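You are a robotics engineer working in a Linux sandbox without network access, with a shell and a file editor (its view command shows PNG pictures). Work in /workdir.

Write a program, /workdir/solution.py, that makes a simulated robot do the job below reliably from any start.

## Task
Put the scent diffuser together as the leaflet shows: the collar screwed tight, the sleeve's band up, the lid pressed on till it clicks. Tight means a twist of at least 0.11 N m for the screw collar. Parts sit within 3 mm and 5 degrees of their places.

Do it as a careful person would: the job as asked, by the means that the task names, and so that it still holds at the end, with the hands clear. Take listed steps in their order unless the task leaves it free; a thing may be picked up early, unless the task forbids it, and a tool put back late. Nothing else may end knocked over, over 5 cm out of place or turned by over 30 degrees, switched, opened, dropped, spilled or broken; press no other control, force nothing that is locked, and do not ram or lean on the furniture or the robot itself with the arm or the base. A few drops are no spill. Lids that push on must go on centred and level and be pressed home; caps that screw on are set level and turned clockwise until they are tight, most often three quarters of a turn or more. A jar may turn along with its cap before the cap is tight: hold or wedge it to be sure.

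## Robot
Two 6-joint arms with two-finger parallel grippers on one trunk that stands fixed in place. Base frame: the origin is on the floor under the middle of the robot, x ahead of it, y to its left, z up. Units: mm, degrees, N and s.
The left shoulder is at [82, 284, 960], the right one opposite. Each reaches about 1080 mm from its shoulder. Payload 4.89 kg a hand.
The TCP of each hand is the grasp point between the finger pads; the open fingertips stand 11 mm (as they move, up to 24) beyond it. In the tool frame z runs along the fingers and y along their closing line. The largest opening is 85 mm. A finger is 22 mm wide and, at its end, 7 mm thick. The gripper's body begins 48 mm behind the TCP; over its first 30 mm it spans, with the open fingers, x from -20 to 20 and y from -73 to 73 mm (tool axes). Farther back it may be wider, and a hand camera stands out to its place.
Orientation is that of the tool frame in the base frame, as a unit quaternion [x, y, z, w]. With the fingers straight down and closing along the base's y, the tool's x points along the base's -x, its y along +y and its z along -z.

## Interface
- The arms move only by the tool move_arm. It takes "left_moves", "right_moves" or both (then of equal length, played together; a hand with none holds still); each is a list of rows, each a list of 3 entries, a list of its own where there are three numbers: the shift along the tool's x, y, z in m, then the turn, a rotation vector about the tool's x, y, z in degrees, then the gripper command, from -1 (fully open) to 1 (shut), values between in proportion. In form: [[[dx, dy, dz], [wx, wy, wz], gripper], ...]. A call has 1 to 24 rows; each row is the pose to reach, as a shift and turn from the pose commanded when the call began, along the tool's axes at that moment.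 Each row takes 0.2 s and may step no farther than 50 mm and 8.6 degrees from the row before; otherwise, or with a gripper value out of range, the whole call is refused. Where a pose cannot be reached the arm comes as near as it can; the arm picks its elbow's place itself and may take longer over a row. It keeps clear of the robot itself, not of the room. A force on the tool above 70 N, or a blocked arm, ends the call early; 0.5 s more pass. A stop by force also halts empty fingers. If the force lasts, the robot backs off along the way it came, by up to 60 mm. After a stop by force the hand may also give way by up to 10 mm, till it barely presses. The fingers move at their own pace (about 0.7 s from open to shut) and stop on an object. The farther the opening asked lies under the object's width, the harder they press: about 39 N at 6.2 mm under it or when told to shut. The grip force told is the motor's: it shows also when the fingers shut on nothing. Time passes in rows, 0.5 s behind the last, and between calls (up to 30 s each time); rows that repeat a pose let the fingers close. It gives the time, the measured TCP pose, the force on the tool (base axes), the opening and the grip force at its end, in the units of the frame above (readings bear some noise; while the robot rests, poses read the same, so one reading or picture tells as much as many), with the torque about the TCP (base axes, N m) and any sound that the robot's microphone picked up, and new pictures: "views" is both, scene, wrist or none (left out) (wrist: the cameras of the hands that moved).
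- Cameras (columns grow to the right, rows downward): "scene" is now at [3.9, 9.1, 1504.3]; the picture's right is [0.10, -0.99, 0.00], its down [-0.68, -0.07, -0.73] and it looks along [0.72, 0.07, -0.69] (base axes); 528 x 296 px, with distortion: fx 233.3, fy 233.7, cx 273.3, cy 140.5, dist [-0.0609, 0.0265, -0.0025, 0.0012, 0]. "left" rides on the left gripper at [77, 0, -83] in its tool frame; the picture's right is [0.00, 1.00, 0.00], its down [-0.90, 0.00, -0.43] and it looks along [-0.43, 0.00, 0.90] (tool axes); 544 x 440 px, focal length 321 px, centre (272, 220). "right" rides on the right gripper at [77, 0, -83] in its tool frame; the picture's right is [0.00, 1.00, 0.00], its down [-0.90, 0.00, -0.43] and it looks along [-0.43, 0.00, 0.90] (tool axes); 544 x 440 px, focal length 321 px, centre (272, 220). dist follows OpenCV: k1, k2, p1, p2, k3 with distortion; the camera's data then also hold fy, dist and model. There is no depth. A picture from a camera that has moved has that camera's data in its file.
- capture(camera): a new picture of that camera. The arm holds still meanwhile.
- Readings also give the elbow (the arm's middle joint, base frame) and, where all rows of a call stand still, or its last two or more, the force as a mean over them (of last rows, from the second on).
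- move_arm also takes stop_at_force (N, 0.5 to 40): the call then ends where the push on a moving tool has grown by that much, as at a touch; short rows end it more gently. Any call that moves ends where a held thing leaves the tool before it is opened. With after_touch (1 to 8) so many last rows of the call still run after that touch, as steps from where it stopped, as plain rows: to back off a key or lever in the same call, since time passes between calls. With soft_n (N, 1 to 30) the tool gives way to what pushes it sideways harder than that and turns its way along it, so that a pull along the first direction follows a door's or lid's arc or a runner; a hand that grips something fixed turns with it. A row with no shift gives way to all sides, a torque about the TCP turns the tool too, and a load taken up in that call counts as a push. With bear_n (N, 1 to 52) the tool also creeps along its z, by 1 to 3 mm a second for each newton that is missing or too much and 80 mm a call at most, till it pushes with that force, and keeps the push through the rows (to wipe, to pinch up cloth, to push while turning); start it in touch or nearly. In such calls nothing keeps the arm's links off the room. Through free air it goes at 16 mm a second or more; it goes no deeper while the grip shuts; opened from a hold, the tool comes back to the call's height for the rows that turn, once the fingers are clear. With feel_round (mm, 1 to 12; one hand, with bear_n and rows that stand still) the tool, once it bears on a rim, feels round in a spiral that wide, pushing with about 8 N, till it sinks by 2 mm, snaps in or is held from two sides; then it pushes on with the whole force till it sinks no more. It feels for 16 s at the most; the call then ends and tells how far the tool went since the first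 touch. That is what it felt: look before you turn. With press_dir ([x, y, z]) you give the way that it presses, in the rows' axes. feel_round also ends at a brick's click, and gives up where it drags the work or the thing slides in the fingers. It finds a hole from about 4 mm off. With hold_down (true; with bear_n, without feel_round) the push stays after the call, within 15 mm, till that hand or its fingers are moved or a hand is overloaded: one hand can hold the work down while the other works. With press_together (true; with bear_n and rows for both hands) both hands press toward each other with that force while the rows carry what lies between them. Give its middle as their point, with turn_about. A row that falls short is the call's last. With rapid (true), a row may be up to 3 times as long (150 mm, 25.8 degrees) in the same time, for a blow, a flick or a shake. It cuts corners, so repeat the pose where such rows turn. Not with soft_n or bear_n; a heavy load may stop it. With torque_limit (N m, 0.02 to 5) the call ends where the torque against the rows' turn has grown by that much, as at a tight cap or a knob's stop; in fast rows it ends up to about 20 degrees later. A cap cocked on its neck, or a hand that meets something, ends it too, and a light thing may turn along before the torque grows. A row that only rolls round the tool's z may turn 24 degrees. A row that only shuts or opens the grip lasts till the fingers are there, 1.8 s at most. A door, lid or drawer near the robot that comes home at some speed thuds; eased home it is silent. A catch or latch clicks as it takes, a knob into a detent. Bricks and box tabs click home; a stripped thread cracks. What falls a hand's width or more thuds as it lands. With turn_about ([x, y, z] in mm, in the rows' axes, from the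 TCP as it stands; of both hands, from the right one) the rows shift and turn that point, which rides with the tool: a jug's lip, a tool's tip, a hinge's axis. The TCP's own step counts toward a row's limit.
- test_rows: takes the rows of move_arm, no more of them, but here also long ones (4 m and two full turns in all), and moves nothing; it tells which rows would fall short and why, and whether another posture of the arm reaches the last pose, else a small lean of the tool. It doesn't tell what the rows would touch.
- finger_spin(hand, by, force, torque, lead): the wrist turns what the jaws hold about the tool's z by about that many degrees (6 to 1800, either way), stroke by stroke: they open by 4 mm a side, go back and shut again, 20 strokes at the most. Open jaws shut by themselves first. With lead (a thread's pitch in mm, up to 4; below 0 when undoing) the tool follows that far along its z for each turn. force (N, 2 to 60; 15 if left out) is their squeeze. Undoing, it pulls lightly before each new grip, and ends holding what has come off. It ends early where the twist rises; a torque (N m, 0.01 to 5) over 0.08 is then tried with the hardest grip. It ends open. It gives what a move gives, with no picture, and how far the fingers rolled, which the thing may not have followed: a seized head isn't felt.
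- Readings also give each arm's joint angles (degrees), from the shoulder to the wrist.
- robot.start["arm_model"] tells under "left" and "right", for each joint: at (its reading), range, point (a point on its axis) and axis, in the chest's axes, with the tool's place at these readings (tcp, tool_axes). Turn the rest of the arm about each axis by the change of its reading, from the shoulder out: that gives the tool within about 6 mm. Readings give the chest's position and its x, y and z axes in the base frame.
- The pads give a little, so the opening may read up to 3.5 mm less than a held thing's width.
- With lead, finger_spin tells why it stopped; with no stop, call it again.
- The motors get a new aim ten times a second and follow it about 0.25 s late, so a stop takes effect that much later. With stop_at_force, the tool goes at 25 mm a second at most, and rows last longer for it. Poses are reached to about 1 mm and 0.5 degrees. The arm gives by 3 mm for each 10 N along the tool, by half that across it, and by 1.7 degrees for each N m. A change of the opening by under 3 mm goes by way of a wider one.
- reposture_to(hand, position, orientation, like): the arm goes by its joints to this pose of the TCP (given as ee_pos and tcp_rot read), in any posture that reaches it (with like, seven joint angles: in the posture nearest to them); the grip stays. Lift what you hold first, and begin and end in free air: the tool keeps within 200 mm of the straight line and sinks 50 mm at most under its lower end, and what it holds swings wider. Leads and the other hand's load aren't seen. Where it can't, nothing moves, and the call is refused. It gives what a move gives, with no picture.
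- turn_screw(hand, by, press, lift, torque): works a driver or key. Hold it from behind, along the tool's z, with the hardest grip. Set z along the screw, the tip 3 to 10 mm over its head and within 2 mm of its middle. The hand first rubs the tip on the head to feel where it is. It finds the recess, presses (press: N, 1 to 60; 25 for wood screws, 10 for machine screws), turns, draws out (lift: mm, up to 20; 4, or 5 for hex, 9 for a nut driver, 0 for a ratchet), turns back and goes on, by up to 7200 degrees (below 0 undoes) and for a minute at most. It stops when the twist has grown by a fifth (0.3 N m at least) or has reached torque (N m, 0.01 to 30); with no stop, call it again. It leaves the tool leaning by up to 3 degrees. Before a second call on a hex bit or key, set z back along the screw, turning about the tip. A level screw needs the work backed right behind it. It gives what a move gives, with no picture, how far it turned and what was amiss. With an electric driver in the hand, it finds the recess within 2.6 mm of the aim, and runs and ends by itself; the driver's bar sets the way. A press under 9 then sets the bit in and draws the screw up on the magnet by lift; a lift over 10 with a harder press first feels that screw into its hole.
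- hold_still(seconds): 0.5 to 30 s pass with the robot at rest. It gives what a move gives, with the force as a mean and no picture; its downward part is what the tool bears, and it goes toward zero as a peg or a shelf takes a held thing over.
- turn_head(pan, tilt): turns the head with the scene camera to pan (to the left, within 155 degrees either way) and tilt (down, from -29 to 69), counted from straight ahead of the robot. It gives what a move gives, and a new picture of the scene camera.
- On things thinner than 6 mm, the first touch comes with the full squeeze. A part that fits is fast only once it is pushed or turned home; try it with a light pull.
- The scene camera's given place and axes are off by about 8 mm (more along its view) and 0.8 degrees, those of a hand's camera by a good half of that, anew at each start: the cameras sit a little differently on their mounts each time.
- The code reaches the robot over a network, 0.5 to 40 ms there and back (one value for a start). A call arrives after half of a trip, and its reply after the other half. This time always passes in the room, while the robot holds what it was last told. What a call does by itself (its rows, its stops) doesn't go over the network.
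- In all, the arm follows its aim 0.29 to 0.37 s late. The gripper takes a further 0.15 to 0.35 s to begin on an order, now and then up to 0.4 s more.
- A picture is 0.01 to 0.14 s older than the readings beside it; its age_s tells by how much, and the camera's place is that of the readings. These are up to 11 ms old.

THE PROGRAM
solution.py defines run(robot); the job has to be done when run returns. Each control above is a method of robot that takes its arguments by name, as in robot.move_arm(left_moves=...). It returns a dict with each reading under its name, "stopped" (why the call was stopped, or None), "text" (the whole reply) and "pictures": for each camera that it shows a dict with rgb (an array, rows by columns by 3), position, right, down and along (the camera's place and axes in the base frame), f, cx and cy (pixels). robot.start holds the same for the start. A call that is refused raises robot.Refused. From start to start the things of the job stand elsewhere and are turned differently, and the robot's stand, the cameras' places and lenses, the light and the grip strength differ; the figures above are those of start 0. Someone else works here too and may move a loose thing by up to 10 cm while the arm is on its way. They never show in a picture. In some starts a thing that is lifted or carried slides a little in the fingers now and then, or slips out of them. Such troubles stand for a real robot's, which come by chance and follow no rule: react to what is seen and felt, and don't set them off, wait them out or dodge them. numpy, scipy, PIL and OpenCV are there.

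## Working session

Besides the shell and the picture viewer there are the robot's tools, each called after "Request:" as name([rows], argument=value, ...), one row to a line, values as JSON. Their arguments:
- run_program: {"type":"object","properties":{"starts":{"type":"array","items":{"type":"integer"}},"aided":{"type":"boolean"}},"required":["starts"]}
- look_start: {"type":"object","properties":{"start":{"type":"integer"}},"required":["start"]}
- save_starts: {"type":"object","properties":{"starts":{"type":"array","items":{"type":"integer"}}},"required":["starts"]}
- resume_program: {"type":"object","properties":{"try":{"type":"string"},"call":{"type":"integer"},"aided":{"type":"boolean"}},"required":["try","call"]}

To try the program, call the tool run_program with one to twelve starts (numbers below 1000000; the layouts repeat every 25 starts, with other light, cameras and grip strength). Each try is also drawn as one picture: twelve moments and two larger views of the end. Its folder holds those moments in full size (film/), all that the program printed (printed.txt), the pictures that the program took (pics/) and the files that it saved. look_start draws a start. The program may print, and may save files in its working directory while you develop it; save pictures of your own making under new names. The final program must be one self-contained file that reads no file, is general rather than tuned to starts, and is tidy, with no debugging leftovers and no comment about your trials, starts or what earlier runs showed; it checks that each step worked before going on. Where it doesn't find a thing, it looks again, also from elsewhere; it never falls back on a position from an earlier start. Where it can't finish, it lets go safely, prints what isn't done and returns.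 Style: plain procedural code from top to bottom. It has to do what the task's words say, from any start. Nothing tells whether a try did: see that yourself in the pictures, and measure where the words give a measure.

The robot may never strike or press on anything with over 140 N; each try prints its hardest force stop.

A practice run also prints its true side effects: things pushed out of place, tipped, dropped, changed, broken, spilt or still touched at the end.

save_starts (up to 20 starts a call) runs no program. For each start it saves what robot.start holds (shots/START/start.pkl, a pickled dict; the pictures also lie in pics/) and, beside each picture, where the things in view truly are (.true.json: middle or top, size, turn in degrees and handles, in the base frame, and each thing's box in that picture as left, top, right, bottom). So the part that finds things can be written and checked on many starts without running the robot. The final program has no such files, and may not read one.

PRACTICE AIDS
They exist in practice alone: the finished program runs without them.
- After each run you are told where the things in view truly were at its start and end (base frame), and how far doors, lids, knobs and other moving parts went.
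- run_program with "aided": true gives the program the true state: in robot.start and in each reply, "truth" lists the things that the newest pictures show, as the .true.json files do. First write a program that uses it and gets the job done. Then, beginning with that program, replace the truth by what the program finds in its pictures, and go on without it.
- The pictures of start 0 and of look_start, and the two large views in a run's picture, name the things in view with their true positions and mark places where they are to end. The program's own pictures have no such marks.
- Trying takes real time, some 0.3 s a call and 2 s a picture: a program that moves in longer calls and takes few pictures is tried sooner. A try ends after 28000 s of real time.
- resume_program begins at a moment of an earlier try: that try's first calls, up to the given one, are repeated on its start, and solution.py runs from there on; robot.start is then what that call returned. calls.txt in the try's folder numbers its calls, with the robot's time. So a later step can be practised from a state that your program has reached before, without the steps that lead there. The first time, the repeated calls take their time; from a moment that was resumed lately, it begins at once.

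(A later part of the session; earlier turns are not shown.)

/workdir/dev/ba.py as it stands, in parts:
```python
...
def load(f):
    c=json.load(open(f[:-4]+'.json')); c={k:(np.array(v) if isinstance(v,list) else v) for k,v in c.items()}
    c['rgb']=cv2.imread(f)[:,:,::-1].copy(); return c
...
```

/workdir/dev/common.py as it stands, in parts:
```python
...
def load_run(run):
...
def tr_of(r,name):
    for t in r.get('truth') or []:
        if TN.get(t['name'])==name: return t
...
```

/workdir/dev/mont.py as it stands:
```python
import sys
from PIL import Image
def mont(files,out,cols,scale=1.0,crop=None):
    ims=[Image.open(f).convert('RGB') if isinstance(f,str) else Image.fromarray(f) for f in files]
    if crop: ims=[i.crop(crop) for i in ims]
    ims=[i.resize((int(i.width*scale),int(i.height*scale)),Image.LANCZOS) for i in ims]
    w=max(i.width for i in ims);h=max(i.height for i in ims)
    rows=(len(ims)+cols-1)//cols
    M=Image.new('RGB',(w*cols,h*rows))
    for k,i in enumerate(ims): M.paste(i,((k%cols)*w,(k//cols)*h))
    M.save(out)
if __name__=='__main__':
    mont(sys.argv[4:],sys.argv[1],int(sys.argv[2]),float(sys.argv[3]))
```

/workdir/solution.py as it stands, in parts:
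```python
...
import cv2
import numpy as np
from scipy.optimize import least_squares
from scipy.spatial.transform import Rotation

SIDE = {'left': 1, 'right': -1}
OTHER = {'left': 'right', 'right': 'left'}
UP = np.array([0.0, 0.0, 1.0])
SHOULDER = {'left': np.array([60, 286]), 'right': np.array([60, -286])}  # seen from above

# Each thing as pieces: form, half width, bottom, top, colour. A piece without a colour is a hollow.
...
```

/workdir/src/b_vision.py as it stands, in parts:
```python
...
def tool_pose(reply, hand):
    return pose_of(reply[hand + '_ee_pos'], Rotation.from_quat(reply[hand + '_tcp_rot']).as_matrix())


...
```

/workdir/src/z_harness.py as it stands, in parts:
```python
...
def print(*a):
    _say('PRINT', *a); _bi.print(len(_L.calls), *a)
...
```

Request:
run_program(starts=[84,85,86,87,88,89,90,91,92,93,94,95], aided=true)

```text
start 84: the program ran to its end; ended at 656 s after 300 calls; force stops 0; side effects: none; picture: runs/029_start84/film.png
truly, at the start (base frame, mm): diffuser base middle [793.0, 70.0, 759.0], turned -53.0 degrees; square flask middle [808.0, -190.0, 773.0], turned -101.0 degrees; mist nozzle middle [903.0, -129.0, 782.0], turned 119.0 degrees; diffuser sleeve middle [672.0, -27.0, 787.0], turned 61.0 degrees; screw collar middle [847.0, -265.0, 747.0], turned -27.0 degrees; diffuser lid middle [824.0, -70.0, 754.0], turned -155.0 degrees; face cloth middle [619.0, -495.0, 853.0], its own corners [[622.0, -316.0, 853.0], [447.0, -485.0, 854.0], [616.0, -664.0, 853.0], [790.0, -495.0, 854.0]], 100% lying open; small spray bottle trigger middle [825.0, -612.0, 1030.0], turned to -0.0 degrees (shut 0.0, open 20.0)
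truly, at the end (base frame, mm): diffuser base middle [793.0, 70.0, 759.0], turned -52.0 degrees; diffuser sleeve middle [793.0, 70.0, 817.0], turned 70.0 degrees; diffuser lid middle [793.0, 70.0, 873.0], turned -147.0 degrees; face cloth middle [619.0, -495.0, 853.0], its own corners [[622.0, -316.0, 853.0], [447.0, -485.0, 854.0], [616.0, -664.0, 853.0], [790.0, -495.0, 854.0]], 100% lying open; small spray bottle trigger middle [825.0, -612.0, 1030.0], turned to -0.0 degrees (shut 0.0, open 20.0)
truly, parts that move: small spray bottle trigger turns from 0 (shut) to 20 (open) degrees: -0 at the start, -0 to -0 on the way, -0 at the end
117 Setback: the collar is no longer between the fingers
300 The diffuser is put together.

start 85: the program ran to its end; ended at 616 s after 257 calls; force stops 0; side effects: oil flask on the floor; picture: runs/029_start85/film.png
truly, at the start (base frame, mm): diffuser base middle [772.0, -124.0, 759.0], turned -134.0 degrees; square flask middle [564.0, -76.0, 773.0], turned 80.0 degrees; mist nozzle middle [817.0, 1.0, 782.0], turned 138.0 degrees; diffuser sleeve middle [662.0, -167.0, 787.0], turned -64.0 degrees; screw collar middle [706.0, 66.0, 747.0], turned 66.0 degrees; diffuser lid middle [701.0, -37.0, 754.0], turned 141.0 degrees; face cloth middle [584.0, -530.0, 853.0], its own corners [[586.0, -352.0, 853.0], [411.0, -520.0, 854.0], [580.0, -699.0, 853.0], [755.0, -530.0, 854.0]], 100% lying open; leaflet middle [1019.0, -289.0, 873.0], turned -131.0 degrees; drying block middle [817.0, 1.0, 765.0], turned -132.0 degrees; small spray bottle middle [768.0, -669.0, 962.0], turned -135.0 degrees
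truly, at the end (base frame, mm): diffuser base middle [772.0, -124.0, 759.0], turned -134.0 degrees; square flask middle [360.0, -490.0, 16.0], turned -103.0 degrees; mist nozzle middle [817.0, 1.0, 782.0], turned 138.0 degrees; diffuser sleeve middle [662.0, -167.0, 787.0], turned -64.0 degrees; screw collar middle [706.0, 66.0, 747.0], turned 66.0 degrees; diffuser lid middle [701.0, -37.0, 754.0], turned 141.0 degrees; face cloth middle [584.0, -530.0, 853.0], its own corners [[586.0, -352.0, 853.0], [411.0, -520.0, 854.0], [580.0, -699.0, 853.0], [755.0, -530.0, 854.0]], 100% lying open; small spray bottle trigger middle [790.0, -647.0, 1030.0], turned to -0.0 degrees (shut 0.0, open 20.0)
truly, parts that move: small spray bottle trigger turns from 0 (shut) to 20 (open) degrees: -0 at the start, -0 to -0 on the way, -0 at the end
60 Setback: the flask is no longer between the fingers
157 Setback: the flask was not found
253 Setback: the flask was not found
257 Not done: set the flask in, set the nozzle in, set the collar on, screw the collar tight, set the sleeve on, set the lid on, press the lid home

start 86: the program ran to its end; ended at 616 s after 290 calls; force stops 0; side effects: none; picture: runs/029_start86/film.png
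truly, at the start (base frame, mm): diffuser base middle [760.0, -48.0, 759.0], turned 115.0 degrees; square flask middle [837.0, 84.0, 773.0], turned -153.0 degrees; diffuser sleeve middle [796.0, -182.0, 787.0], turned 145.0 degrees; screw collar middle [631.0, 54.0, 747.0], turned 73.0 degrees; diffuser lid middle [738.0, 136.0, 754.0], turned -4.0 degrees; face cloth middle [584.0, -459.0, 853.0], its own corners [[586.0, -281.0, 853.0], [411.0, -450.0, 854.0], [580.0, -628.0, 853.0], [755.0, -460.0, 854.0]], 100% lying open; small spray bottle trigger middle [790.0, -577.0, 1030.0], turned to -0.0 degrees (shut 0.0, open 20.0); small spray bottle middle [768.0, -598.0, 962.0], turned -135.0 degrees
truly, at the end (base frame, mm): diffuser base middle [760.0, -48.0, 759.0], turned 115.0 degrees; square flask middle [760.0, -48.0, 783.0], turned -156.0 degrees; mist nozzle middle [760.0, -48.0, 808.0], turned 138.0 degrees; diffuser sleeve middle [760.0, -47.0, 817.0], turned 154.0 degrees; screw collar middle [760.0, -48.0, 814.0], turned -16.0 degrees; diffuser lid middle [760.0, -47.0, 873.0], turned -67.0 degrees; face cloth middle [584.0, -459.0, 853.0], its own corners [[586.0, -281.0, 853.0], [411.0, -450.0, 854.0], [580.0, -628.0, 853.0], [755.0, -460.0, 854.0]], 100% lying open; small spray bottle trigger middle [790.0, -577.0, 1030.0], turned to -0.0 degrees (shut 0.0, open 20.0); small spray bottle middle [768.0, -598.0, 962.0], turned -135.0 degrees
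truly, parts that move: small spray bottle trigger turns from 0 (shut) to 20 (open) degrees: -0 at the start, -0 to -0 on the way, -0 at the end
50 Setback: the nozzle is not where it was
290 The diffuser is put together.

start 87: the program ran to its end; ended at 576 s after 245 calls; force stops 0; side effects: none; picture: runs/029_start87/film.png
truly, at the start (base frame, mm): diffuser base middle [765.0, -97.0, 759.0], turned -132.0 degrees; square flask middle [651.0, -36.0, 773.0], turned -76.0 degrees; mist nozzle middle [860.0, -17.0, 782.0], turned 129.0 degrees; diffuser sleeve middle [867.0, -186.0, 787.0], turned -29.0 degrees; screw collar middle [593.0, -121.0, 747.0], turned 70.0 degrees; diffuser lid middle [534.0, -33.0, 754.0], turned -81.0 degrees; face cloth middle [549.0, -495.0, 853.0], its own corners [[551.0, -316.0, 853.0], [376.0, -485.0, 854.0], [545.0, -664.0, 853.0], [720.0, -495.0, 854.0]], 100% lying open; small spray bottle middle [733.0, -634.0, 962.0], turned -135.0 degrees; drying block middle [860.0, -17.0, 765.0], turned -141.0 degrees; folded teal t-shirt middle [904.0, 160.0, 771.0], turned -134.0 degrees
truly, at the end (base frame, mm): diffuser base middle [765.0, -97.0, 759.0], turned -131.0 degrees; square flask middle [765.0, -98.0, 783.0], turned -42.0 degrees; mist nozzle middle [765.0, -97.0, 808.0], turned 114.0 degrees; diffuser sleeve middle [765.0, -97.0, 817.0], turned -9.0 degrees; screw collar middle [765.0, -98.0, 814.0], turned 136.0 degrees; diffuser lid middle [765.0, -97.0, 873.0], turned -59.0 degrees; face cloth middle [549.0, -495.0, 853.0], its own corners [[551.0, -316.0, 853.0], [376.0, -485.0, 854.0], [545.0, -664.0, 853.0], [720.0, -495.0, 854.0]], 100% lying open; small spray bottle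 trigger middle [754.0, -612.0, 1030.0], turned to -0.0 degrees (shut 0.0, open 20.0); small spray bottle middle [733.0, -634.0, 962.0], turned -135.0 degrees
truly, parts that move: small spray bottle trigger turns from 0 (shut) to 20 (open) degrees: -0 at the start, -0 to -0 on the way, -0 at the end
245 The diffuser is put together.

start 88: the program ran to its end; ended at 542 s after 237 calls; force stops 0; side effects: none; picture: runs/029_start88/film.png
truly, at the start (base frame, mm): diffuser base middle [678.0, -47.0, 759.0], turned -44.0 degrees; square flask middle [701.0, 115.0, 773.0], turned 17.0 degrees; mist nozzle middle [828.0, -43.0, 782.0], turned 146.0 degrees; diffuser sleeve middle [727.0, -166.0, 787.0], turned -136.0 degrees; screw collar middle [744.0, 64.0, 747.0], turned 86.0 degrees; diffuser lid middle [563.0, -96.0, 754.0], turned -167.0 degrees; face cloth middle [549.0, -495.0, 853.0], its own corners [[551.0, -316.0, 853.0], [376.0, -485.0, 854.0], [545.0, -664.0, 853.0], [720.0, -495.0, 854.0]], 100% lying open; small spray bottle trigger middle [754.0, -612.0, 1030.0], turned to -0.0 degrees (shut 0.0, open 20.0); small spray bottle middle [733.0, -634.0, 962.0], turned -135.0 degrees; folded teal t-shirt middle [904.0, 160.0, 771.0], turned -134.0 degrees; folded teal t-shirt middle [905.0, 163.0, 750.0], turned -136.0 degrees; leaflet middle [983.0, -150.0, 873.0], turned -130.0 degrees; drying block middle [828.0, -43.0, 765.0], turned -124.0 degrees
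truly, at the end (base frame, mm): diffuser base middle [679.0, -47.0, 759.0], turned -45.0 degrees; square flask middle [679.0, -47.0, 783.0], turned 44.0 degrees; mist nozzle middle [679.0, -46.0, 808.0], turned 145.0 degrees; diffuser sleeve middle [678.0, -47.0, 817.0], turned -134.0 degrees; screw collar middle [679.0, -47.0, 814.0], turned 60.0 degrees; diffuser lid middle [678.0, -47.0, 873.0], turned -178.0 degrees; face cloth middle [549.0, -495.0, 853.0], its own corners [[551.0, -316.0, 853.0], [376.0, -485.0, 854.0], [545.0, -664.0, 853.0], [720.0, -495.0, 854.0]], 100% lying open; small spray bottle trigger middle [754.0, -612.0, 1030.0], turned to -0.0 degrees (shut 0.0, open 20.0); small spray bottle middle [733.0, -634.0, 962.0], turned -135.0 degrees
truly, parts that move: small spray bottle trigger turns from 0 (shut) to 20 (open) degrees: -0 at the start, -0 to -0 on the way, -0 at the end
237 The diffuser is put together.

start 89: the program ran to its end; ended at 714 s after 340 calls; force stops 0; side effects: none; picture: runs/029_start89/film.png
truly, at the start (base frame, mm): diffuser base middle [839.0, -50.0, 759.0], turned -85.0 degrees; square flask middle [746.0, 39.0, 773.0], turned 166.0 degrees; mist nozzle middle [853.0, 64.0, 782.0], turned -177.0 degrees; diffuser sleeve middle [954.0, -77.0, 787.0], turned -111.0 degrees; screw collar middle [661.0, 26.0, 747.0], turned 10.0 degrees; diffuser lid middle [667.0, -164.0, 754.0], turned -127.0 degrees; folded teal t-shirt middle [776.0, 252.0, 771.0], turned -89.0 degrees; folded teal t-shirt middle [774.0, 255.0, 750.0], turned -91.0 degrees; drying block middle [853.0, 64.0, 765.0], turned -87.0 degrees
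truly, at the end (base frame, mm): diffuser base middle [839.0, -50.0, 759.0], turned -85.0 degrees; square flask middle [839.0, -50.0, 783.0], turned -176.0 degrees; mist nozzle middle [839.0, -50.0, 808.0], turned 156.0 degrees; diffuser sleeve middle [838.0, -50.0, 817.0], turned -105.0 degrees; screw collar middle [839.0, -50.0, 814.0], turned 14.0 degrees; diffuser lid middle [838.0, -50.0, 873.0], turned -156.0 degrees
truly, parts that move: small spray bottle trigger turns from 0 (shut) to 20 (open) degrees: -0 at the start, -0 to -0 on the way, -0 at the end
151 Setback: the collar is no longer between the fingers
340 The diffuser is put together.

start 90: the program ran to its end; ended at 620 s after 286 calls; force stops 0; side effects: none; picture: runs/029_start90/film.png
truly, at the start (base frame, mm): diffuser base middle [732.0, -49.0, 759.0], turned -166.0 degrees; square flask middle [982.0, -11.0, 773.0], turned 14.0 degrees; mist nozzle middle [861.0, 31.0, 782.0], turned 133.0 degrees; diffuser sleeve middle [907.0, -156.0, 787.0], turned 100.0 degrees; screw collar middle [720.0, 113.0, 747.0], turned -2.0 degrees; diffuser lid middle [796.0, 91.0, 754.0], turned 121.0 degrees; face cloth middle [584.0, -459.0, 853.0], its own corners [[586.0, -281.0, 853.0], [411.0, -450.0, 854.0], [580.0, -628.0, 853.0], [755.0, -460.0, 854.0]], 100% lying open; small spray bottle trigger middle [790.0, -577.0, 1030.0], turned to -0.0 degrees (shut 0.0, open 20.0); small spray bottle middle [768.0, -598.0, 962.0], turned -135.0 degrees; drying block middle [861.0, 31.0, 765.0], turned -137.0 degrees; folded teal t-shirt middle [939.0, 195.0, 771.0], turned -134.0 degrees
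truly, at the end (base frame, mm): diffuser base middle [732.0, -49.0, 759.0], turned -165.0 degrees; diffuser sleeve middle [732.0, -48.0, 817.0], turned 115.0 degrees; diffuser lid middle [732.0, -48.0, 873.0], turned 117.0 degrees; face cloth middle [584.0, -459.0, 853.0], its own corners [[586.0, -281.0, 853.0], [411.0, -450.0, 854.0], [580.0, -628.0, 853.0], [755.0, -460.0, 854.0]], 100% lying open; small spray bottle trigger middle [790.0, -577.0, 1030.0], turned to -0.0 degrees (shut 0.0, open 20.0); small spray bottle middle [768.0, -598.0, 962.0], turned -135.0 degrees
truly, parts that move: small spray bottle trigger turns from 0 (shut) to 20 (open) degrees: -0 at the start, -0 to -0 on the way, -0 at the end
286 The diffuser is put together.

start 91: the program ran to its end; ended at 831 s after 400 calls; force stops 0; side effects: none; picture: runs/029_start91/film.png
truly, at the start (base frame, mm): diffuser base middle [814.0, -165.0, 759.0], turned -114.0 degrees; square flask middle [752.0, -66.0, 773.0], turned -48.0 degrees; diffuser sleeve middle [657.0, -177.0, 787.0], turned -54.0 degrees; screw collar middle [568.0, -87.0, 747.0], turned -149.0 degrees; diffuser lid middle [654.0, 60.0, 754.0], turned 165.0 degrees; small spray bottle middle [733.0, -634.0, 962.0], turned -135.0 degrees; face cloth middle [549.0, -495.0, 853.0], its own corners [[551.0, -316.0, 853.0], [376.0, -485.0, 854.0], [545.0, -664.0, 853.0], [720.0, -495.0, 854.0]], 100% lying open; folded teal t-shirt middle [904.0, 160.0, 771.0], turned -134.0 degrees; drying block middle [842.0, -30.0, 765.0], turned -122.0 degrees; folded teal t-shirt middle [905.0, 163.0, 750.0], turned -136.0 degrees
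truly, at the end (base frame, mm): diffuser base middle [810.0, -167.0, 759.0], turned -114.0 degrees; square flask middle [811.0, -167.0, 783.0], turned -114.0 degrees; mist nozzle middle [810.0, -168.0, 808.0], turned 140.0 degrees; diffuser sleeve middle [810.0, -167.0, 817.0], turned -64.0 degrees; screw collar middle [811.0, -167.0, 814.0], turned -161.0 degrees; diffuser lid middle [810.0, -167.0, 873.0], turned 164.0 degrees; face cloth middle [549.0, -495.0, 853.0], its own corners [[551.0, -316.0, 853.0], [376.0, -485.0, 854.0], [545.0, -664.0, 853.0], [720.0, -495.0, 854.0]], 100% lying open; small spray bottle middle [733.0, -634.0, 962.0], turned -135.0 degrees
121 Setback: the collar is no longer between the fingers
250 Setback: the sleeve is no longer between the fingers
315 Setback: the lid is no longer between the fingers
345 Setback: the lid is no longer between the fingers
400 The diffuser is put together.

start 92: the program ran to its end; ended at 721 s after 338 calls; force stops 0; side effects: none; picture: runs/029_start92/film.png
truly, at the start (base frame, mm): diffuser base middle [755.0, -65.0, 759.0], turned -122.0 degrees; square flask middle [840.0, -131.0, 773.0], turned 127.0 degrees; diffuser sleeve middle [971.0, -47.0, 787.0], turned -111.0 degrees; screw collar middle [834.0, 72.0, 747.0], turned 137.0 degrees; diffuser lid middle [761.0, 90.0, 754.0], turned 52.0 degrees; face cloth middle [584.0, -459.0, 853.0], its own corners [[586.0, -281.0, 853.0], [411.0, -450.0, 854.0], [580.0, -628.0, 853.0], [755.0, -460.0, 854.0]], 100% lying open
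truly, at the end (base frame, mm): diffuser base middle [752.0, -66.0, 759.0], turned -120.0 degrees; diffuser sleeve middle [752.0, -66.0, 817.0], turned -99.0 degrees; diffuser lid middle [752.0, -66.0, 873.0], turned 33.0 degrees; face cloth middle [584.0, -459.0, 853.0], its own corners [[586.0, -281.0, 853.0], [411.0, -450.0, 854.0], [580.0, -628.0, 853.0], [755.0, -460.0, 854.0]], 100% lying open; small spray bottle trigger middle [790.0, -577.0, 1030.0], turned to -0.0 degrees (shut 0.0, open 20.0); small spray bottle middle [768.0, -598.0, 962.0], turned -135.0 degrees
truly, parts that move: small spray bottle trigger turns from 0 (shut) to 20 (open) degrees: -0 at the start, -0 to -0 on the way, -0 at the end
286 Setback: the lid is no longer between the fingers
338 The diffuser is put together.

start 93: the program ran to its end; ended at 674 s after 300 calls; force stops 0; side effects: none; picture: runs/029_start93/film.png
truly, at the start (base frame, mm): diffuser base middle [851.0, -1.0, 759.0], turned -119.0 degrees; square flask middle [839.0, 136.0, 773.0], turned -31.0 degrees; diffuser sleeve middle [717.0, -23.0, 787.0], turned -45.0 degrees; screw collar middle [907.0, -152.0, 747.0], turned 1.0 degrees; diffuser lid middle [804.0, 219.0, 754.0], turned 16.0 degrees; face cloth middle [655.0, -389.0, 853.0], its own corners [[657.0, -210.0, 853.0], [482.0, -379.0, 854.0], [651.0, -557.0, 853.0], [826.0, -389.0, 854.0]], 100% lying open; small spray bottle middle [839.0, -528.0, 962.0], turned -135.0 degrees; folded teal t-shirt middle [1010.0, 266.0, 771.0], turned -134.0 degrees; folded teal t-shirt middle [1011.0, 269.0, 750.0], turned -136.0 degrees
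truly, at the end (base frame, mm): diffuser base middle [851.0, -1.0, 759.0], turned -119.0 degrees; diffuser sleeve middle [851.0, -1.0, 817.0], turned -58.0 degrees; diffuser lid middle [851.0, -1.0, 873.0], turned -77.0 degrees; face cloth middle [655.0, -389.0, 853.0], its own corners [[657.0, -210.0, 853.0], [482.0, -379.0, 854.0], [651.0, -557.0, 853.0], [826.0, -389.0, 854.0]], 100% lying open; small spray bottle trigger middle [860.0, -506.0, 1030.0], turned to -0.0 degrees (shut 0.0, open 20.0)
truly, parts that move: small spray bottle trigger turns from 0 (shut) to 20 (open) degrees: -0 at the start, -0 to -0 on the way, -0 at the end
252 Setback: the lid is no longer between the fingers
300 The diffuser is put together.

start 94: the program ran to its end; ended at 684 s after 320 calls; force stops 0; side effects: none; picture: runs/029_start94/film.png
truly, at the start (base frame, mm): diffuser base middle [720.0, -58.0, 759.0], turned -11.0 degrees; square flask middle [862.0, -158.0, 773.0], turned -65.0 degrees; mist nozzle middle [887.0, -60.0, 782.0], turned 153.0 degrees; diffuser sleeve middle [749.0, 134.0, 787.0], turned -12.0 degrees; screw collar middle [650.0, 51.0, 747.0], turned 149.0 degrees; diffuser lid middle [775.0, -223.0, 754.0], turned 91.0 degrees; face cloth middle [584.0, -459.0, 853.0], its own corners [[586.0, -281.0, 853.0], [411.0, -450.0, 854.0], [580.0, -628.0, 853.0], [755.0, -460.0, 854.0]], 100% lying open; folded teal t-shirt middle [939.0, 195.0, 771.0], turned -134.0 degrees; folded teal t-shirt middle [940.0, 199.0, 750.0], turned -136.0 degrees
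truly, at the end (base frame, mm): diffuser base middle [720.0, -58.0, 759.0], turned -11.0 degrees; mist nozzle middle [720.0, -58.0, 808.0], turned 155.0 degrees; diffuser sleeve middle [721.0, -57.0, 817.0], turned -22.0 degrees; screw collar middle [720.0, -58.0, 814.0], turned 164.0 degrees; diffuser lid middle [721.0, -57.0, 873.0], turned 107.0 degrees; face cloth middle [584.0, -459.0, 853.0], its own corners [[586.0, -281.0, 853.0], [411.0, -450.0, 854.0], [580.0, -628.0, 853.0], [755.0, -460.0, 854.0]], 100% lying open; small spray bottle middle [768.0, -598.0, 962.0], turned -135.0 degrees
129 Setback: the collar is no longer between the fingers
320 The diffuser is put together.

start 95: the program ran to its end; ended at 579 s after 257 calls; force stops 0; side effects: none; picture: runs/029_start95/film.png
truly, at the start (base frame, mm): diffuser base middle [911.0, -132.0, 759.0], turned -22.0 degrees; square flask middle [807.0, 46.0, 773.0], turned -103.0 degrees; mist nozzle middle [843.0, -24.0, 782.0], turned 99.0 degrees; diffuser sleeve middle [845.0, -249.0, 787.0], turned -13.0 degrees; screw collar middle [880.0, 111.0, 747.0], turned 54.0 degrees; diffuser lid middle [711.0, -41.0, 754.0], turned 81.0 degrees; face cloth middle [690.0, -495.0, 853.0], its own corners [[692.0, -316.0, 853.0], [517.0, -485.0, 854.0], [686.0, -664.0, 853.0], [861.0, -495.0, 854.0]], 100% lying open; small spray bottle middle [874.0, -634.0, 962.0], turned -135.0 degrees
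truly, at the end (base frame, mm): diffuser base middle [911.0, -136.0, 759.0], turned -22.0 degrees; square flask middle [911.0, -135.0, 783.0], turned -113.0 degrees; mist nozzle middle [911.0, -135.0, 808.0], turned 90.0 degrees; diffuser sleeve middle [910.0, -135.0, 817.0], turned -126.0 degrees; diffuser lid middle [910.0, -135.0, 873.0], turned -3.0 degrees; face cloth middle [690.0, -495.0, 853.0], its own corners [[692.0, -316.0, 853.0], [517.0, -485.0, 854.0], [686.0, -664.0, 853.0], [861.0, -495.0, 854.0]], 100% lying open
257 The diffuser is put together.
```

```bash
cd /workdir; sed -n 1,30p runs/029_start85/log.txt | cut -c1-220; python3 - <<'E'
exec(open('dev/common.py').read())
R=load_run('029_start85')
for i in range(50,64):
    n,k,r,st=R.calls[i-1];h='left' if 'left_moves' in k else 'right';rows=k[h+'_moves']
    t=tr_of(r,'flask')
    print(i,h,r['clock'],len(rows),r[h+'_ee_pos'],tool_pose(r,h)[:3,2],r[h+'_finger_gap'],r[h+'_finger_force'],r['stopped'],r.get('heard'),t and (t['centre'],t['tilt']),rows[-1][0])
E
```

```text
 14    26 table_height 739.8 
 25    52 table_height 739.8 
 25    52 search base [-0.4  0.6 -0.5] lean 0.0/0 yaw -0.7 0.80 (5s)
 25    52 search block [ 0.7 -0.3 -1.2] lean 0.0/0 yaw 0.4 0.69 (3s)
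 25    52 search sleeve [-0.7 -0.2  0. ] lean 0.0/0 0.86 (5s)
 25    52 search flask [-0.8  0.  -0.7] lean 0.0/0 yaw 0.0 0.82 (5s)
 25    52 search collar [-0.7  0.5 -0.3] lean 0.0/0 0.92 (2s)
 25    52 search lid [-0.3  0.4 -0.5] lean 0.0/0 0.78 (4s)
 25    52 search nozzle [ 0.5 -0.1 -0.1] lean 0.0/0 0.78 
 33    96 calibrate_on_parts right [ 0.43  3.24  7.77 -0.03  0.22 -0.24] ba[-0.   0.2 -0.6] bl[ 0.7 -0.1  0. ] sl[-0.6 -0.   0.5] fl[-0.6  0.3  0.1] co[-0.5  0.3  0.9] li[-0.2  0.6  0.6] no[ 0.4 -0.4  0.6] 
 42   120 calibrate_on_parts left [-1.33  0.33 11.06  0.09  0.23 -0.06] ba[-0.1  0.3 -0.5] bl[ 0.7 -0.2  0.1] sl[-0.6 -0.1  0.5] fl[-0.6  0.5 -0.2] co[-0.5  0.5  0.8] li[-0.1  0.6  0.4] no[ 0.4 -0.2  0.6] 
 42   120 plan_mounting flask ('left', 46, -10, 0) 
 46   130 measure base [-0.4  0.6 -0.5] lean 0.0/0 yaw -0.6 0.77 
 50   139 measure flask [-0.3  0.3 -0.5] lean 0.0/0 yaw 0.3 0.83 
 52   143 measure flask [-0.2  0.3 -0.6] lean 0.0/0 yaw 0.1 0.83 
 59   155 pick_up flask [-0.3  0.2 -0.6] lean 0.1/0 yaw 0.1 gap 32.0 
 60   158 PRINT Setback: the flask is no longer between the fingers
 61   159    call left [563.7, -75.4, 864.7] F [0.1, -1.0, 0.8] T [0.0, -0.01, 0.01] gap 13.8 thud  
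 74   182 search flask None False 
 86   211 search flask None False (2s)
 97   237 search flask None False 
109   265 search flask None False 
120   290 search flask None False (2s)
134   323 search flask None False (2s)
147   352 search flask None False (4s)
157   378 search flask None False (2s)
157   378 PRINT Setback: the flask was not found
169   407 search flask None False (9s)
181   442 search flask None False 
193   469 search flask None False 
50 left 138.8 1 [561.2, -71.3, 861.8] [-0. -0. -1.] 85.3 0.1 None None ([564.0, -76.0, 773.0], 0) [0.0, 1.1368683772161603e-16, 0.0]
51 left 142.4 13 [564.6, -75.2, 863.5] [-0.  0. -1.] 52.4 0.1 None None ([564.0, -76.0, 773.0], 0) [-0.004845728470746593, 0.0010606062528976281, -0.0026970824046271672]
52 left 143.3 1 [564.7, -75.2, 863.5] [-0.  0. -1.] 52.4 0.2 None None ([564.0, -76.0, 773.0], 0) [0.0, 0.0, -1.1368683772161603e-16]
53 left 147.3 15 [563.0, -75.5, 799.8] [-0. -0. -1.] 52.4 0.0 None None ([564.0, -76.0, 773.0], 0) [0.00048661677582265383, -0.0006442696777836404, 0.06344603098614653]
54 left 148.7 3 [562.9, -75.6, 795.0] [-0. -0. -1.] 52.4 0.1 None None ([564.0, -76.0, 773.0], 0) [-0.0003835830149203048, -1.172172974844088e-05, 0.005774704195169534]
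55 left 149.8 2 [564.1, -76.4, 794.5] [-0. -0. -1.] 52.4 0.0 None None ([564.0, -76.0, 773.0], 0) [-0.0004247342426783689, 4.0729343776781946e-05, 0.0003746527638088537]
56 left 150.9 2 [563.9, -75.1, 794.4] [-0. -0. -1.] 52.4 0.0 None None ([564.0, -76.0, 773.0], 0) [0.00023527390102663049, 0.00033144460418764866, 0.0001243060337044426]
57 left 152.1 2 [564.1, -76.2, 794.5] [-0. -0. -1.] 52.4 0.1 None None ([564.0, -76.0, 773.0], 0) [2.4969701823692956e-05, -0.00029159832145192157, 7.494509753564671e-05]
58 left 153.2 2 [563.0, -76.0, 795.3] [-0. -0. -1.] 52.4 0.1 None None ([564.0, -76.0, 773.0], 0) [0.0002177973334834178, 0.0002331598773363659, 0.00012440555925070384]
59 left 155.0 2 [563.0, -75.7, 795.4] [ 0.  0. -1.] 32.0 42.9 None None ([564.0, -76.0, 773.0], 0) [-1.1368683772161603e-16, 3.552713678800501e-18, 1.1368683772161603e-16]
60 left 157.5 8 [563.7, -75.4, 864.7] [-0.  0. -1.] 0.0 34.9 None None ([409.0, 33.0, 131.0], 62) [0.0001993436051457138, 6.831881760307467e-05, -0.07013105608210049]
61 left 159.0 2 [563.7, -75.4, 864.7] [-0.  0. -1.] 13.8 0.2 None thud ([360.0, -490.0, 16.0], 90) [0.0, 1.7763568394002505e-17, 0.0]
62 left 161.4 8 [563.9, -75.9, 934.8] [-0.  0. -1.] 13.8 0.1 None None ([360.0, -490.0, 16.0], 90) [0.0, 0.0, -0.07]
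63 left 164.5 12 [518.3, 44.1, 1089.8] [ 0.01 -0.   -1.  ] 85.3 0.1 None None ([360.0, -490.0, 16.0], 90) [0.06479618861564859, 0.11272688526329194, -0.15477504886727048]
```

View /workdir/runs/029_start85/film.png

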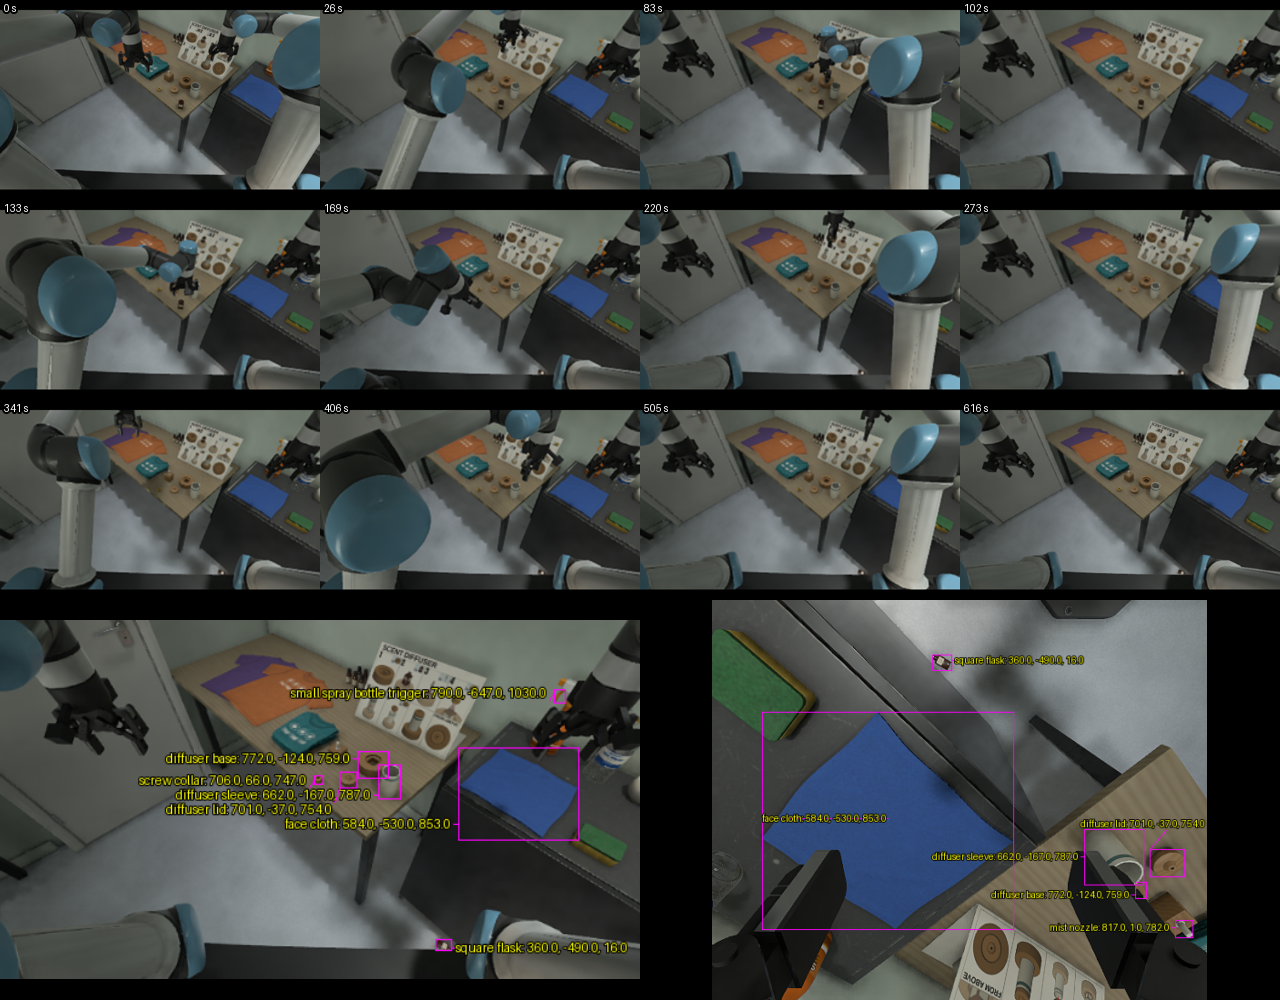

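```bash
cd /workdir && cat > dev/t_loss.py <<'E'
exec(open('dev/common.py').read())
tot=0
for d in sorted(glob.glob('runs/0*')):
    if not os.path.exists(d+'/calls.pkl') or d[5:8]<(sys.argv[1] if len(sys.argv)>1 else '015'): continue
    log=open(d+'/log.txt').read() if os.path.exists(d+'/log.txt') else ''
    if 'INJECT' in log: continue
    try: calls=pickle.load(open(d+'/calls.pkl','rb'))[0]
    except Exception: continue
    tot+=1
    for i,(n,k,r,st) in enumerate(calls):
        if n!='move_arm' or not st or not st.get('held'): continue
        h='left' if 'left_moves' in k else 'right';name=st['held']
        if r[h+'_finger_gap']<6 or 'left the tool' in str(r['stopped']):
            j=i
            while calls[j-1][3]['held']: j-=1
            t0=[tr_of(c[2],name) for c in calls[:j]];t0=[t for t in t0 if t][-1]
            later=[tr_of(c[2],name) for c in calls[i+1:i+14]];later=[t for t in later if t]
            a=np.array(calls[i-1][2].get(h+'_ee_pos'));b=np.array(r[h+'_ee_pos'])
            print(d[5:],i+1,name,'call',i-j+1,'grip %.0f'%calls[i-1][2][h+'_finger_force'],'tilt %.0f'%np.degrees(np.arccos(-tool_pose(r,h)[2,2])),'move',(b-a).round(0),'from',t0['centre'],'->',later and (np.array(later[-1]['centre'])-t0['centre']).round(0),later and later[-1]['tilt'],(r['stopped'] or '')[-30:],r.get('heard') or '')
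print(tot,'runs')
E
python3 dev/t_loss.py
```

```text
015_start34 52 flask call 1 grip 28 tilt 0 move [-2.  0. 62.] from [808.0, -190.0, 773.0] -> [-10.  -7.   0.] 0 d pose is now the measured one 
015_start34 125 collar call 2 grip 27 tilt 0 move [-17. 108.   1.] from [847.0, -265.0, 747.0] -> [-2. 27.  0.] 0 d pose is now the measured one thud
016_start35 782 lid call 1 grip 23 tilt 0 move [  0.  -0. 131.] from [701.0, -35.0, 755.0] -> [ -4. -12.  -1.] 0 d pose is now the measured one 
018_start37 248 sleeve call 1 grip 35 tilt 5 move [ 0.  0. 99.] from [918.0, -124.0, 788.0] -> [-2.  0. -1.] 0 d pose is now the measured one 
018_start37 313 lid call 1 grip 34 tilt 5 move [  0.  -0. 138.] from [534.0, -33.0, 755.0] -> [ 2. 13. -1.] 0 d pose is now the measured one thud
023_start43 65 flask call 1 grip 39 tilt 0 move [-0. -0. 63.] from [838.0, 136.0, 773.0] -> [-56. -46. -17.] 90 d pose is now the measured one 
023_start44 231 sleeve call 32 grip 34 tilt 0 move [-15.  42.   2.] from [748.0, 135.0, 787.0] -> [-501. -689. -759.] 90 d pose is now the measured one 
028_start73 286 lid call 50 grip 21 tilt 1 move [  1.  -1. -39.] from [580.0, -119.0, 755.0] -> [105.  42. 118.] 0 d pose is now the measured one 
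028_start74 237 lid call 1 grip 29 tilt 0 move [  1.  -0. 120.] from [591.0, 19.0, 754.0] -> [14. 10.  0.] 0 d pose is now the measured one 
028_start75 116 collar call 2 grip 23 tilt 10 move [  92. -145.   -0.] from [771.0, 181.0, 748.0] -> [ 64. -85.   6.] 90 d pose is now the measured one thud
028_start75 362 sleeve call 1 grip 24 tilt 15 move [ 1. -1. 99.] from [826.0, -104.0, 788.0] -> [ 1.  0. -1.] 0 d pose is now the measured one 
028_start77 62 flask call 2 grip 33 tilt 0 move [76. 43.  0.] from [692.0, -83.0, 773.0] -> [-24.   0. -17.] 90 d pose is now the measured one 
028_start78 53 flask call 1 grip 20 tilt 5 move [-1. -1. 62.] from [839.0, -77.0, 773.0] -> [ 71.  34. -17.] 90  
028_start82 208 sleeve call 1 grip 44 tilt 0 move [ 1.  1. 94.] from [735.0, -139.0, 788.0] -> [-1. -1. -1.] 0 d pose is now the measured one 
029_start84 117 collar call 1 grip 44 tilt 0 move [ 0. -1. 80.] from [847.0, -265.0, 748.0] -> [-1. -5. -1.] 0 d pose is now the measured one 
029_start85 60 flask call 1 grip 43 tilt 0 move [ 1.  0. 69.] from [564.0, -76.0, 773.0] -> [-204. -414. -757.] 90  
029_start89 151 collar call 3 grip 44 tilt 0 move [ 96. -40.   1.] from [661.0, 26.0, 747.0] -> [ 15. -20.   7.] 90 d pose is now the measured one thud
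029_start91 121 collar call 1 grip 43 tilt 0 move [-1.  1. 74.] from [568.0, -88.0, 748.0] -> [-1.  0. -1.] 0 d pose is now the measured one 
029_start91 250 sleeve call 1 grip 42 tilt 0 move [ -1.   0. 100.] from [657.0, -177.0, 787.0] -> [ 0. -2.  0.] 0 d pose is now the measured one 
029_start91 315 lid call 2 grip 42 tilt 0 move [  81. -118.    0.] from [653.0, 60.0, 755.0] -> [ 76. -53.  -1.] 0 d pose is now the measured one thud
029_start91 345 lid call 3 grip 43 tilt 0 move [ 44. -97.   1.] from [729.0, 6.0, 755.0] -> [ 12. -27.  -1.] 0 d pose is now the measured one thud
029_start92 286 lid call 1 grip 22 tilt 0 move [ -0.  -1. 116.] from [761.0, 90.0, 755.0] -> [-1.  1. -1.] 0 d pose is now the measured one 
029_start93 252 lid call 1 grip 22 tilt 5 move [ -1.  -1. 114.] from [804.0, 219.0, 754.0] -> [15. -1.  0.] 0 d pose is now the measured one 
029_start94 129 collar call 2 grip 26 tilt 0 move [ 34. -53.  -0.] from [651.0, 51.0, 748.0] -> [ 17. -30.  -1.] 0 d pose is now the measured one thud
58 runs
```

```bash
cd /workdir && grep -c "hangs askew" runs/*/log.txt | grep -v ":0"; cat > dev/mk_replay.py <<'E'
import pickle,sys,json
cases={'029_start85':60,'028_start78':53,'028_start77':62,'023_start43':65,'015_start34':52}
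W=32;under=float(sys.argv[1]);D=[]
for d,i in cases.items():
    calls=pickle.load(open('runs/%s/calls.pkl'%d,'rb'))[0]
    j=i-1
    while calls[j-1][3]['held']: j-=1
    # calls[j] first held call; calls[j-1] the closing call
    seq=[]
    for n,k,r,st in calls[j-1:i]:
        h='left' if 'left_moves' in k else 'right'
        k=dict(k);k[h+'_moves']=[[a,b,1-2*max(W-under,0)/85] for a,b,g in k[h+'_moves']];seq.append(k)
    D.append((calls[j-2][2][h+'_ee_pos'],h,seq));print(d,'resume at',j-1,len(seq))
open('solution.py','w').write('''import numpy as np
D=%r
def run(robot):
    p,h,seq=min(D,key=lambda d:np.linalg.norm(np.subtract(d[0],robot.start[d[1]+'_ee_pos'])))
    for k in seq:
        r=robot.move_arm(**k);print(r['clock'],r[h+'_ee_pos'],r[h+'_finger_gap'],r[h+'_finger_force'],r['stopped'] and r['stopped'][:60],r.get('heard'))
    robot.hold_still(seconds=2)
    r=robot.capture(camera=h);print([(t['centre'],t.get('tilt')) for t in r['truth'] if 'flask' in t['name']])
'''%(D,))
E
python3 dev/mk_replay.py 7; sed -n 56,62p runs/029_start85/calls.txt | cut -c1-200
```

```text
runs/027_start59/log.txt:1
029_start85 resume at 58 2
028_start78 resume at 51 2
028_start77 resume at 59 3
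023_start43 resume at 63 2
015_start34 resume at 50 2
56 150.9 s move_arm
57 152.1 s move_arm
58 153.2 s move_arm
59 155.0 s move_arm
60 157.5 s move_arm
61 159.0 s move_arm
62 161.4 s move_arm
```

Request:
resume_program(try="029_start85", call=58, aided=true)

```text
start 85: the program ran to its end; ended at 161 s after 4 calls; force stops 0; side effects: none; picture: runs/030_start85/film.png
truly, at the start (base frame, mm): diffuser base middle [772.0, -124.0, 759.0], turned -134.0 degrees; square flask middle [564.0, -76.0, 773.0], turned 80.0 degrees; mist nozzle middle [817.0, 1.0, 782.0], turned 138.0 degrees; diffuser sleeve middle [662.0, -167.0, 787.0], turned -64.0 degrees; screw collar middle [706.0, 66.0, 747.0], turned 66.0 degrees; diffuser lid middle [701.0, -37.0, 754.0], turned 141.0 degrees; face cloth middle [584.0, -530.0, 853.0], its own corners [[586.0, -352.0, 853.0], [411.0, -520.0, 854.0], [580.0, -699.0, 853.0], [755.0, -530.0, 854.0]], 100% lying open; leaflet middle [1019.0, -289.0, 873.0], turned -131.0 degrees; drying block middle [817.0, 1.0, 765.0], turned -132.0 degrees; small spray bottle middle [768.0, -669.0, 962.0], turned -135.0 degrees
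truly, at the end (base frame, mm): diffuser base middle [772.0, -124.0, 759.0], turned -134.0 degrees; mist nozzle middle [817.0, 1.0, 782.0], turned 138.0 degrees; diffuser sleeve middle [662.0, -167.0, 787.0], turned -64.0 degrees; screw collar middle [706.0, 66.0, 747.0], turned 66.0 degrees; diffuser lid middle [701.0, -37.0, 754.0], turned 141.0 degrees; drying block middle [817.0, 1.0, 765.0], turned -132.0 degrees; face cloth middle [584.0, -530.0, 853.0], its own corners [[586.0, -352.0, 853.0], [411.0, -520.0, 854.0], [580.0, -699.0, 853.0], [755.0, -530.0, 854.0]], 100% lying open; small spray bottle trigger middle [790.0, -647.0, 1030.0], turned to -0.0 degrees (shut 0.0, open 20.0); folded teal t-shirt middle [939.0, 125.0, 771.0], turned -134.0 degrees; folded teal t-shirt middle [940.0, 128.0, 750.0], turned -136.0 degrees
truly, parts that move: small spray bottle trigger turns from 0 (shut) to 20 (open) degrees: -0 at the start, -0 to -0 on the way, -0 at the end
155.7 [563.0, -75.5, 795.4] 31.9 41.3 None None
158.6 [563.4, -75.1, 864.3] 24.4 0.1 stopped in row 8 (left hand): the held thing left the tool;  thud
[([143.0, 141.0, 62.0], 90)]
```

Request:
resume_program(try="028_start78", call=51, aided=true)

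```text
start 78: the program ran to its end; ended at 150 s after 4 calls; force stops 0; side effects: none; picture: runs/031_start78/film.png
truly, at the start (base frame, mm): diffuser base middle [873.0, 122.0, 759.0], turned -54.0 degrees; square flask middle [840.0, -77.0, 773.0], turned 158.0 degrees; mist nozzle middle [939.0, 12.0, 782.0], turned 159.0 degrees; diffuser sleeve middle [776.0, 20.0, 787.0], turned -7.0 degrees; screw collar middle [753.0, 193.0, 747.0], turned -138.0 degrees; diffuser lid middle [915.0, -108.0, 754.0], turned -117.0 degrees; face cloth middle [655.0, -389.0, 853.0], its own corners [[657.0, -210.0, 853.0], [482.0, -379.0, 854.0], [651.0, -557.0, 853.0], [826.0, -389.0, 854.0]], 100% lying open
truly, at the end (base frame, mm): diffuser base middle [873.0, 122.0, 759.0], turned -54.0 degrees; square flask middle [754.0, -68.0, 756.0], turned 157.0 degrees; mist nozzle middle [939.0, 12.0, 782.0], turned 159.0 degrees; diffuser sleeve middle [776.0, 20.0, 787.0], turned -7.0 degrees; diffuser lid middle [915.0, -108.0, 754.0], turned -117.0 degrees; drying block middle [939.0, 12.0, 765.0], turned -111.0 degrees; leaflet middle [1103.0, -164.0, 873.0], turned -137.0 degrees; face cloth middle [655.0, -389.0, 853.0], its own corners [[657.0, -210.0, 853.0], [482.0, -379.0, 854.0], [651.0, -557.0, 853.0], [826.0, -389.0, 854.0]], 100% lying open; folded teal t-shirt middle [1010.0, 266.0, 771.0], turned -134.0 degrees; folded teal t-shirt middle [1011.0, 269.0, 750.0], turned -136.0 degrees; small spray bottle trigger middle [860.0, -506.0, 1030.0], turned to -0.0 degrees (shut 0.0, open 20.0)
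truly, parts that move: small spray bottle trigger turns from 0 (shut) to 20 (open) degrees: -0 at the start, -0 to -0 on the way, -0 at the end
144.8 [839.0, -77.3, 796.3] 31.7 15.4 None None
147.1 [839.2, -77.7, 857.3] 23.6 0.0 None None
[([754.0, -68.0, 756.0], 90)]
```

Request:
resume_program(try="028_start77", call=59, aided=true)

```text
start 77: the program ran to its end; ended at 164 s after 5 calls; force stops 0; side effects: none; picture: runs/032_start77/film.png
truly, at the start (base frame, mm): diffuser base middle [784.0, -31.0, 759.0], turned -48.0 degrees; square flask middle [692.0, -83.0, 773.0], turned 138.0 degrees; diffuser sleeve middle [805.0, -156.0, 787.0], turned 44.0 degrees; screw collar middle [617.0, 30.0, 747.0], turned 49.0 degrees; diffuser lid middle [686.0, 68.0, 754.0], turned -57.0 degrees; face cloth middle [619.0, -424.0, 853.0], its own corners [[622.0, -246.0, 853.0], [447.0, -414.0, 854.0], [616.0, -593.0, 853.0], [790.0, -424.0, 854.0]], 100% lying open; small spray bottle middle [803.0, -563.0, 962.0], turned -135.0 degrees
truly, at the end (base frame, mm): diffuser base middle [784.0, -31.0, 759.0], turned -48.0 degrees; square flask middle [678.0, -118.0, 756.0], turned 133.0 degrees; diffuser sleeve middle [805.0, -156.0, 787.0], turned 44.0 degrees; screw collar middle [617.0, 30.0, 747.0], turned 49.0 degrees; diffuser lid middle [686.0, 68.0, 754.0], turned -57.0 degrees; drying block middle [930.0, -39.0, 765.0], turned -157.0 degrees; leaflet middle [1046.0, -183.0, 873.0], turned -135.0 degrees; folded teal t-shirt middle [974.0, 231.0, 771.0], turned -134.0 degrees; folded teal t-shirt middle [975.0, 234.0, 750.0], turned -136.0 degrees; face cloth middle [619.0, -424.0, 853.0], its own corners [[622.0, -246.0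, 853.0], [447.0, -414.0, 854.0], [616.0, -593.0, 853.0], [790.0, -424.0, 854.0]], 100% lying open
156.7 [691.7, -82.7, 793.8] 32.0 25.8 None None
159.0 [692.0, -82.9, 854.9] 32.0 26.2 None None
161.4 [767.0, -39.4, 855.7] 27.7 0.0 stopped in row 10 (right hand): the held thing left the tool None
[([678.0, -118.0, 756.0], 90)]
```

Request:
resume_program(try="023_start43", call=63, aided=true)

```text
start 43: the program ran to its end; ended at 161 s after 4 calls; force stops 0; side effects: none; picture: runs/033_start43/film.png
truly, at the start (base frame, mm): diffuser base middle [851.0, -1.0, 759.0], turned -119.0 degrees; square flask middle [839.0, 136.0, 773.0], turned -31.0 degrees; mist nozzle middle [1012.0, 40.0, 782.0], turned 116.0 degrees; diffuser sleeve middle [717.0, -23.0, 787.0], turned -45.0 degrees; screw collar middle [907.0, -152.0, 747.0], turned 1.0 degrees; diffuser lid middle [804.0, 219.0, 754.0], turned 16.0 degrees; face cloth middle [655.0, -389.0, 853.0], its own corners [[657.0, -210.0, 853.0], [482.0, -379.0, 854.0], [651.0, -557.0, 853.0], [826.0, -389.0, 854.0]], 100% lying open; small spray bottle middle [839.0, -528.0, 962.0], turned -135.0 degrees; folded teal t-shirt middle [1010.0, 266.0, 771.0], turned -134.0 degrees
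truly, at the end (base frame, mm): diffuser base middle [851.0, -1.0, 759.0], turned -119.0 degrees; square flask middle [904.0, 120.0, 756.0], turned -158.0 degrees; diffuser sleeve middle [717.0, -23.0, 787.0], turned -45.0 degrees; screw collar middle [907.0, -152.0, 747.0], turned 1.0 degrees; diffuser lid middle [804.0, 219.0, 754.0], turned 16.0 degrees; drying block middle [1012.0, 40.0, 765.0], turned -154.0 degrees; folded teal t-shirt middle [1010.0, 266.0, 771.0], turned -134.0 degrees; folded teal t-shirt middle [1011.0, 269.0, 750.0], turned -136.0 degrees; face cloth middle [655.0, -389.0, 853.0], its own corners [[657.0, -210.0, 853.0], [482.0, -379.0, 854.0], [651.0, -557.0, 853.0], [826.0, -389.0, 854.0]], 100% lying open; leaflet middle [1113.0, -172.0, 873.0], turned -137.0 degrees; small spray bottle trigger middle [860.0, -506.0, 1030.0], turned to -0.0 degrees (shut 0.0, open 20.0)
truly, parts that move: small spray bottle trigger turns from 0 (shut) to 20 (open) degrees: -0 at the start, -0 to -0 on the way, -0 at the end
155.6 [838.4, 135.6, 794.5] 32.0 38.5 None None
158.2 [838.0, 135.5, 857.5] 24.7 0.0 stopped in row 8 (left hand): the held thing left the tool;  None
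[([904.0, 120.0, 756.0], 90)]
```

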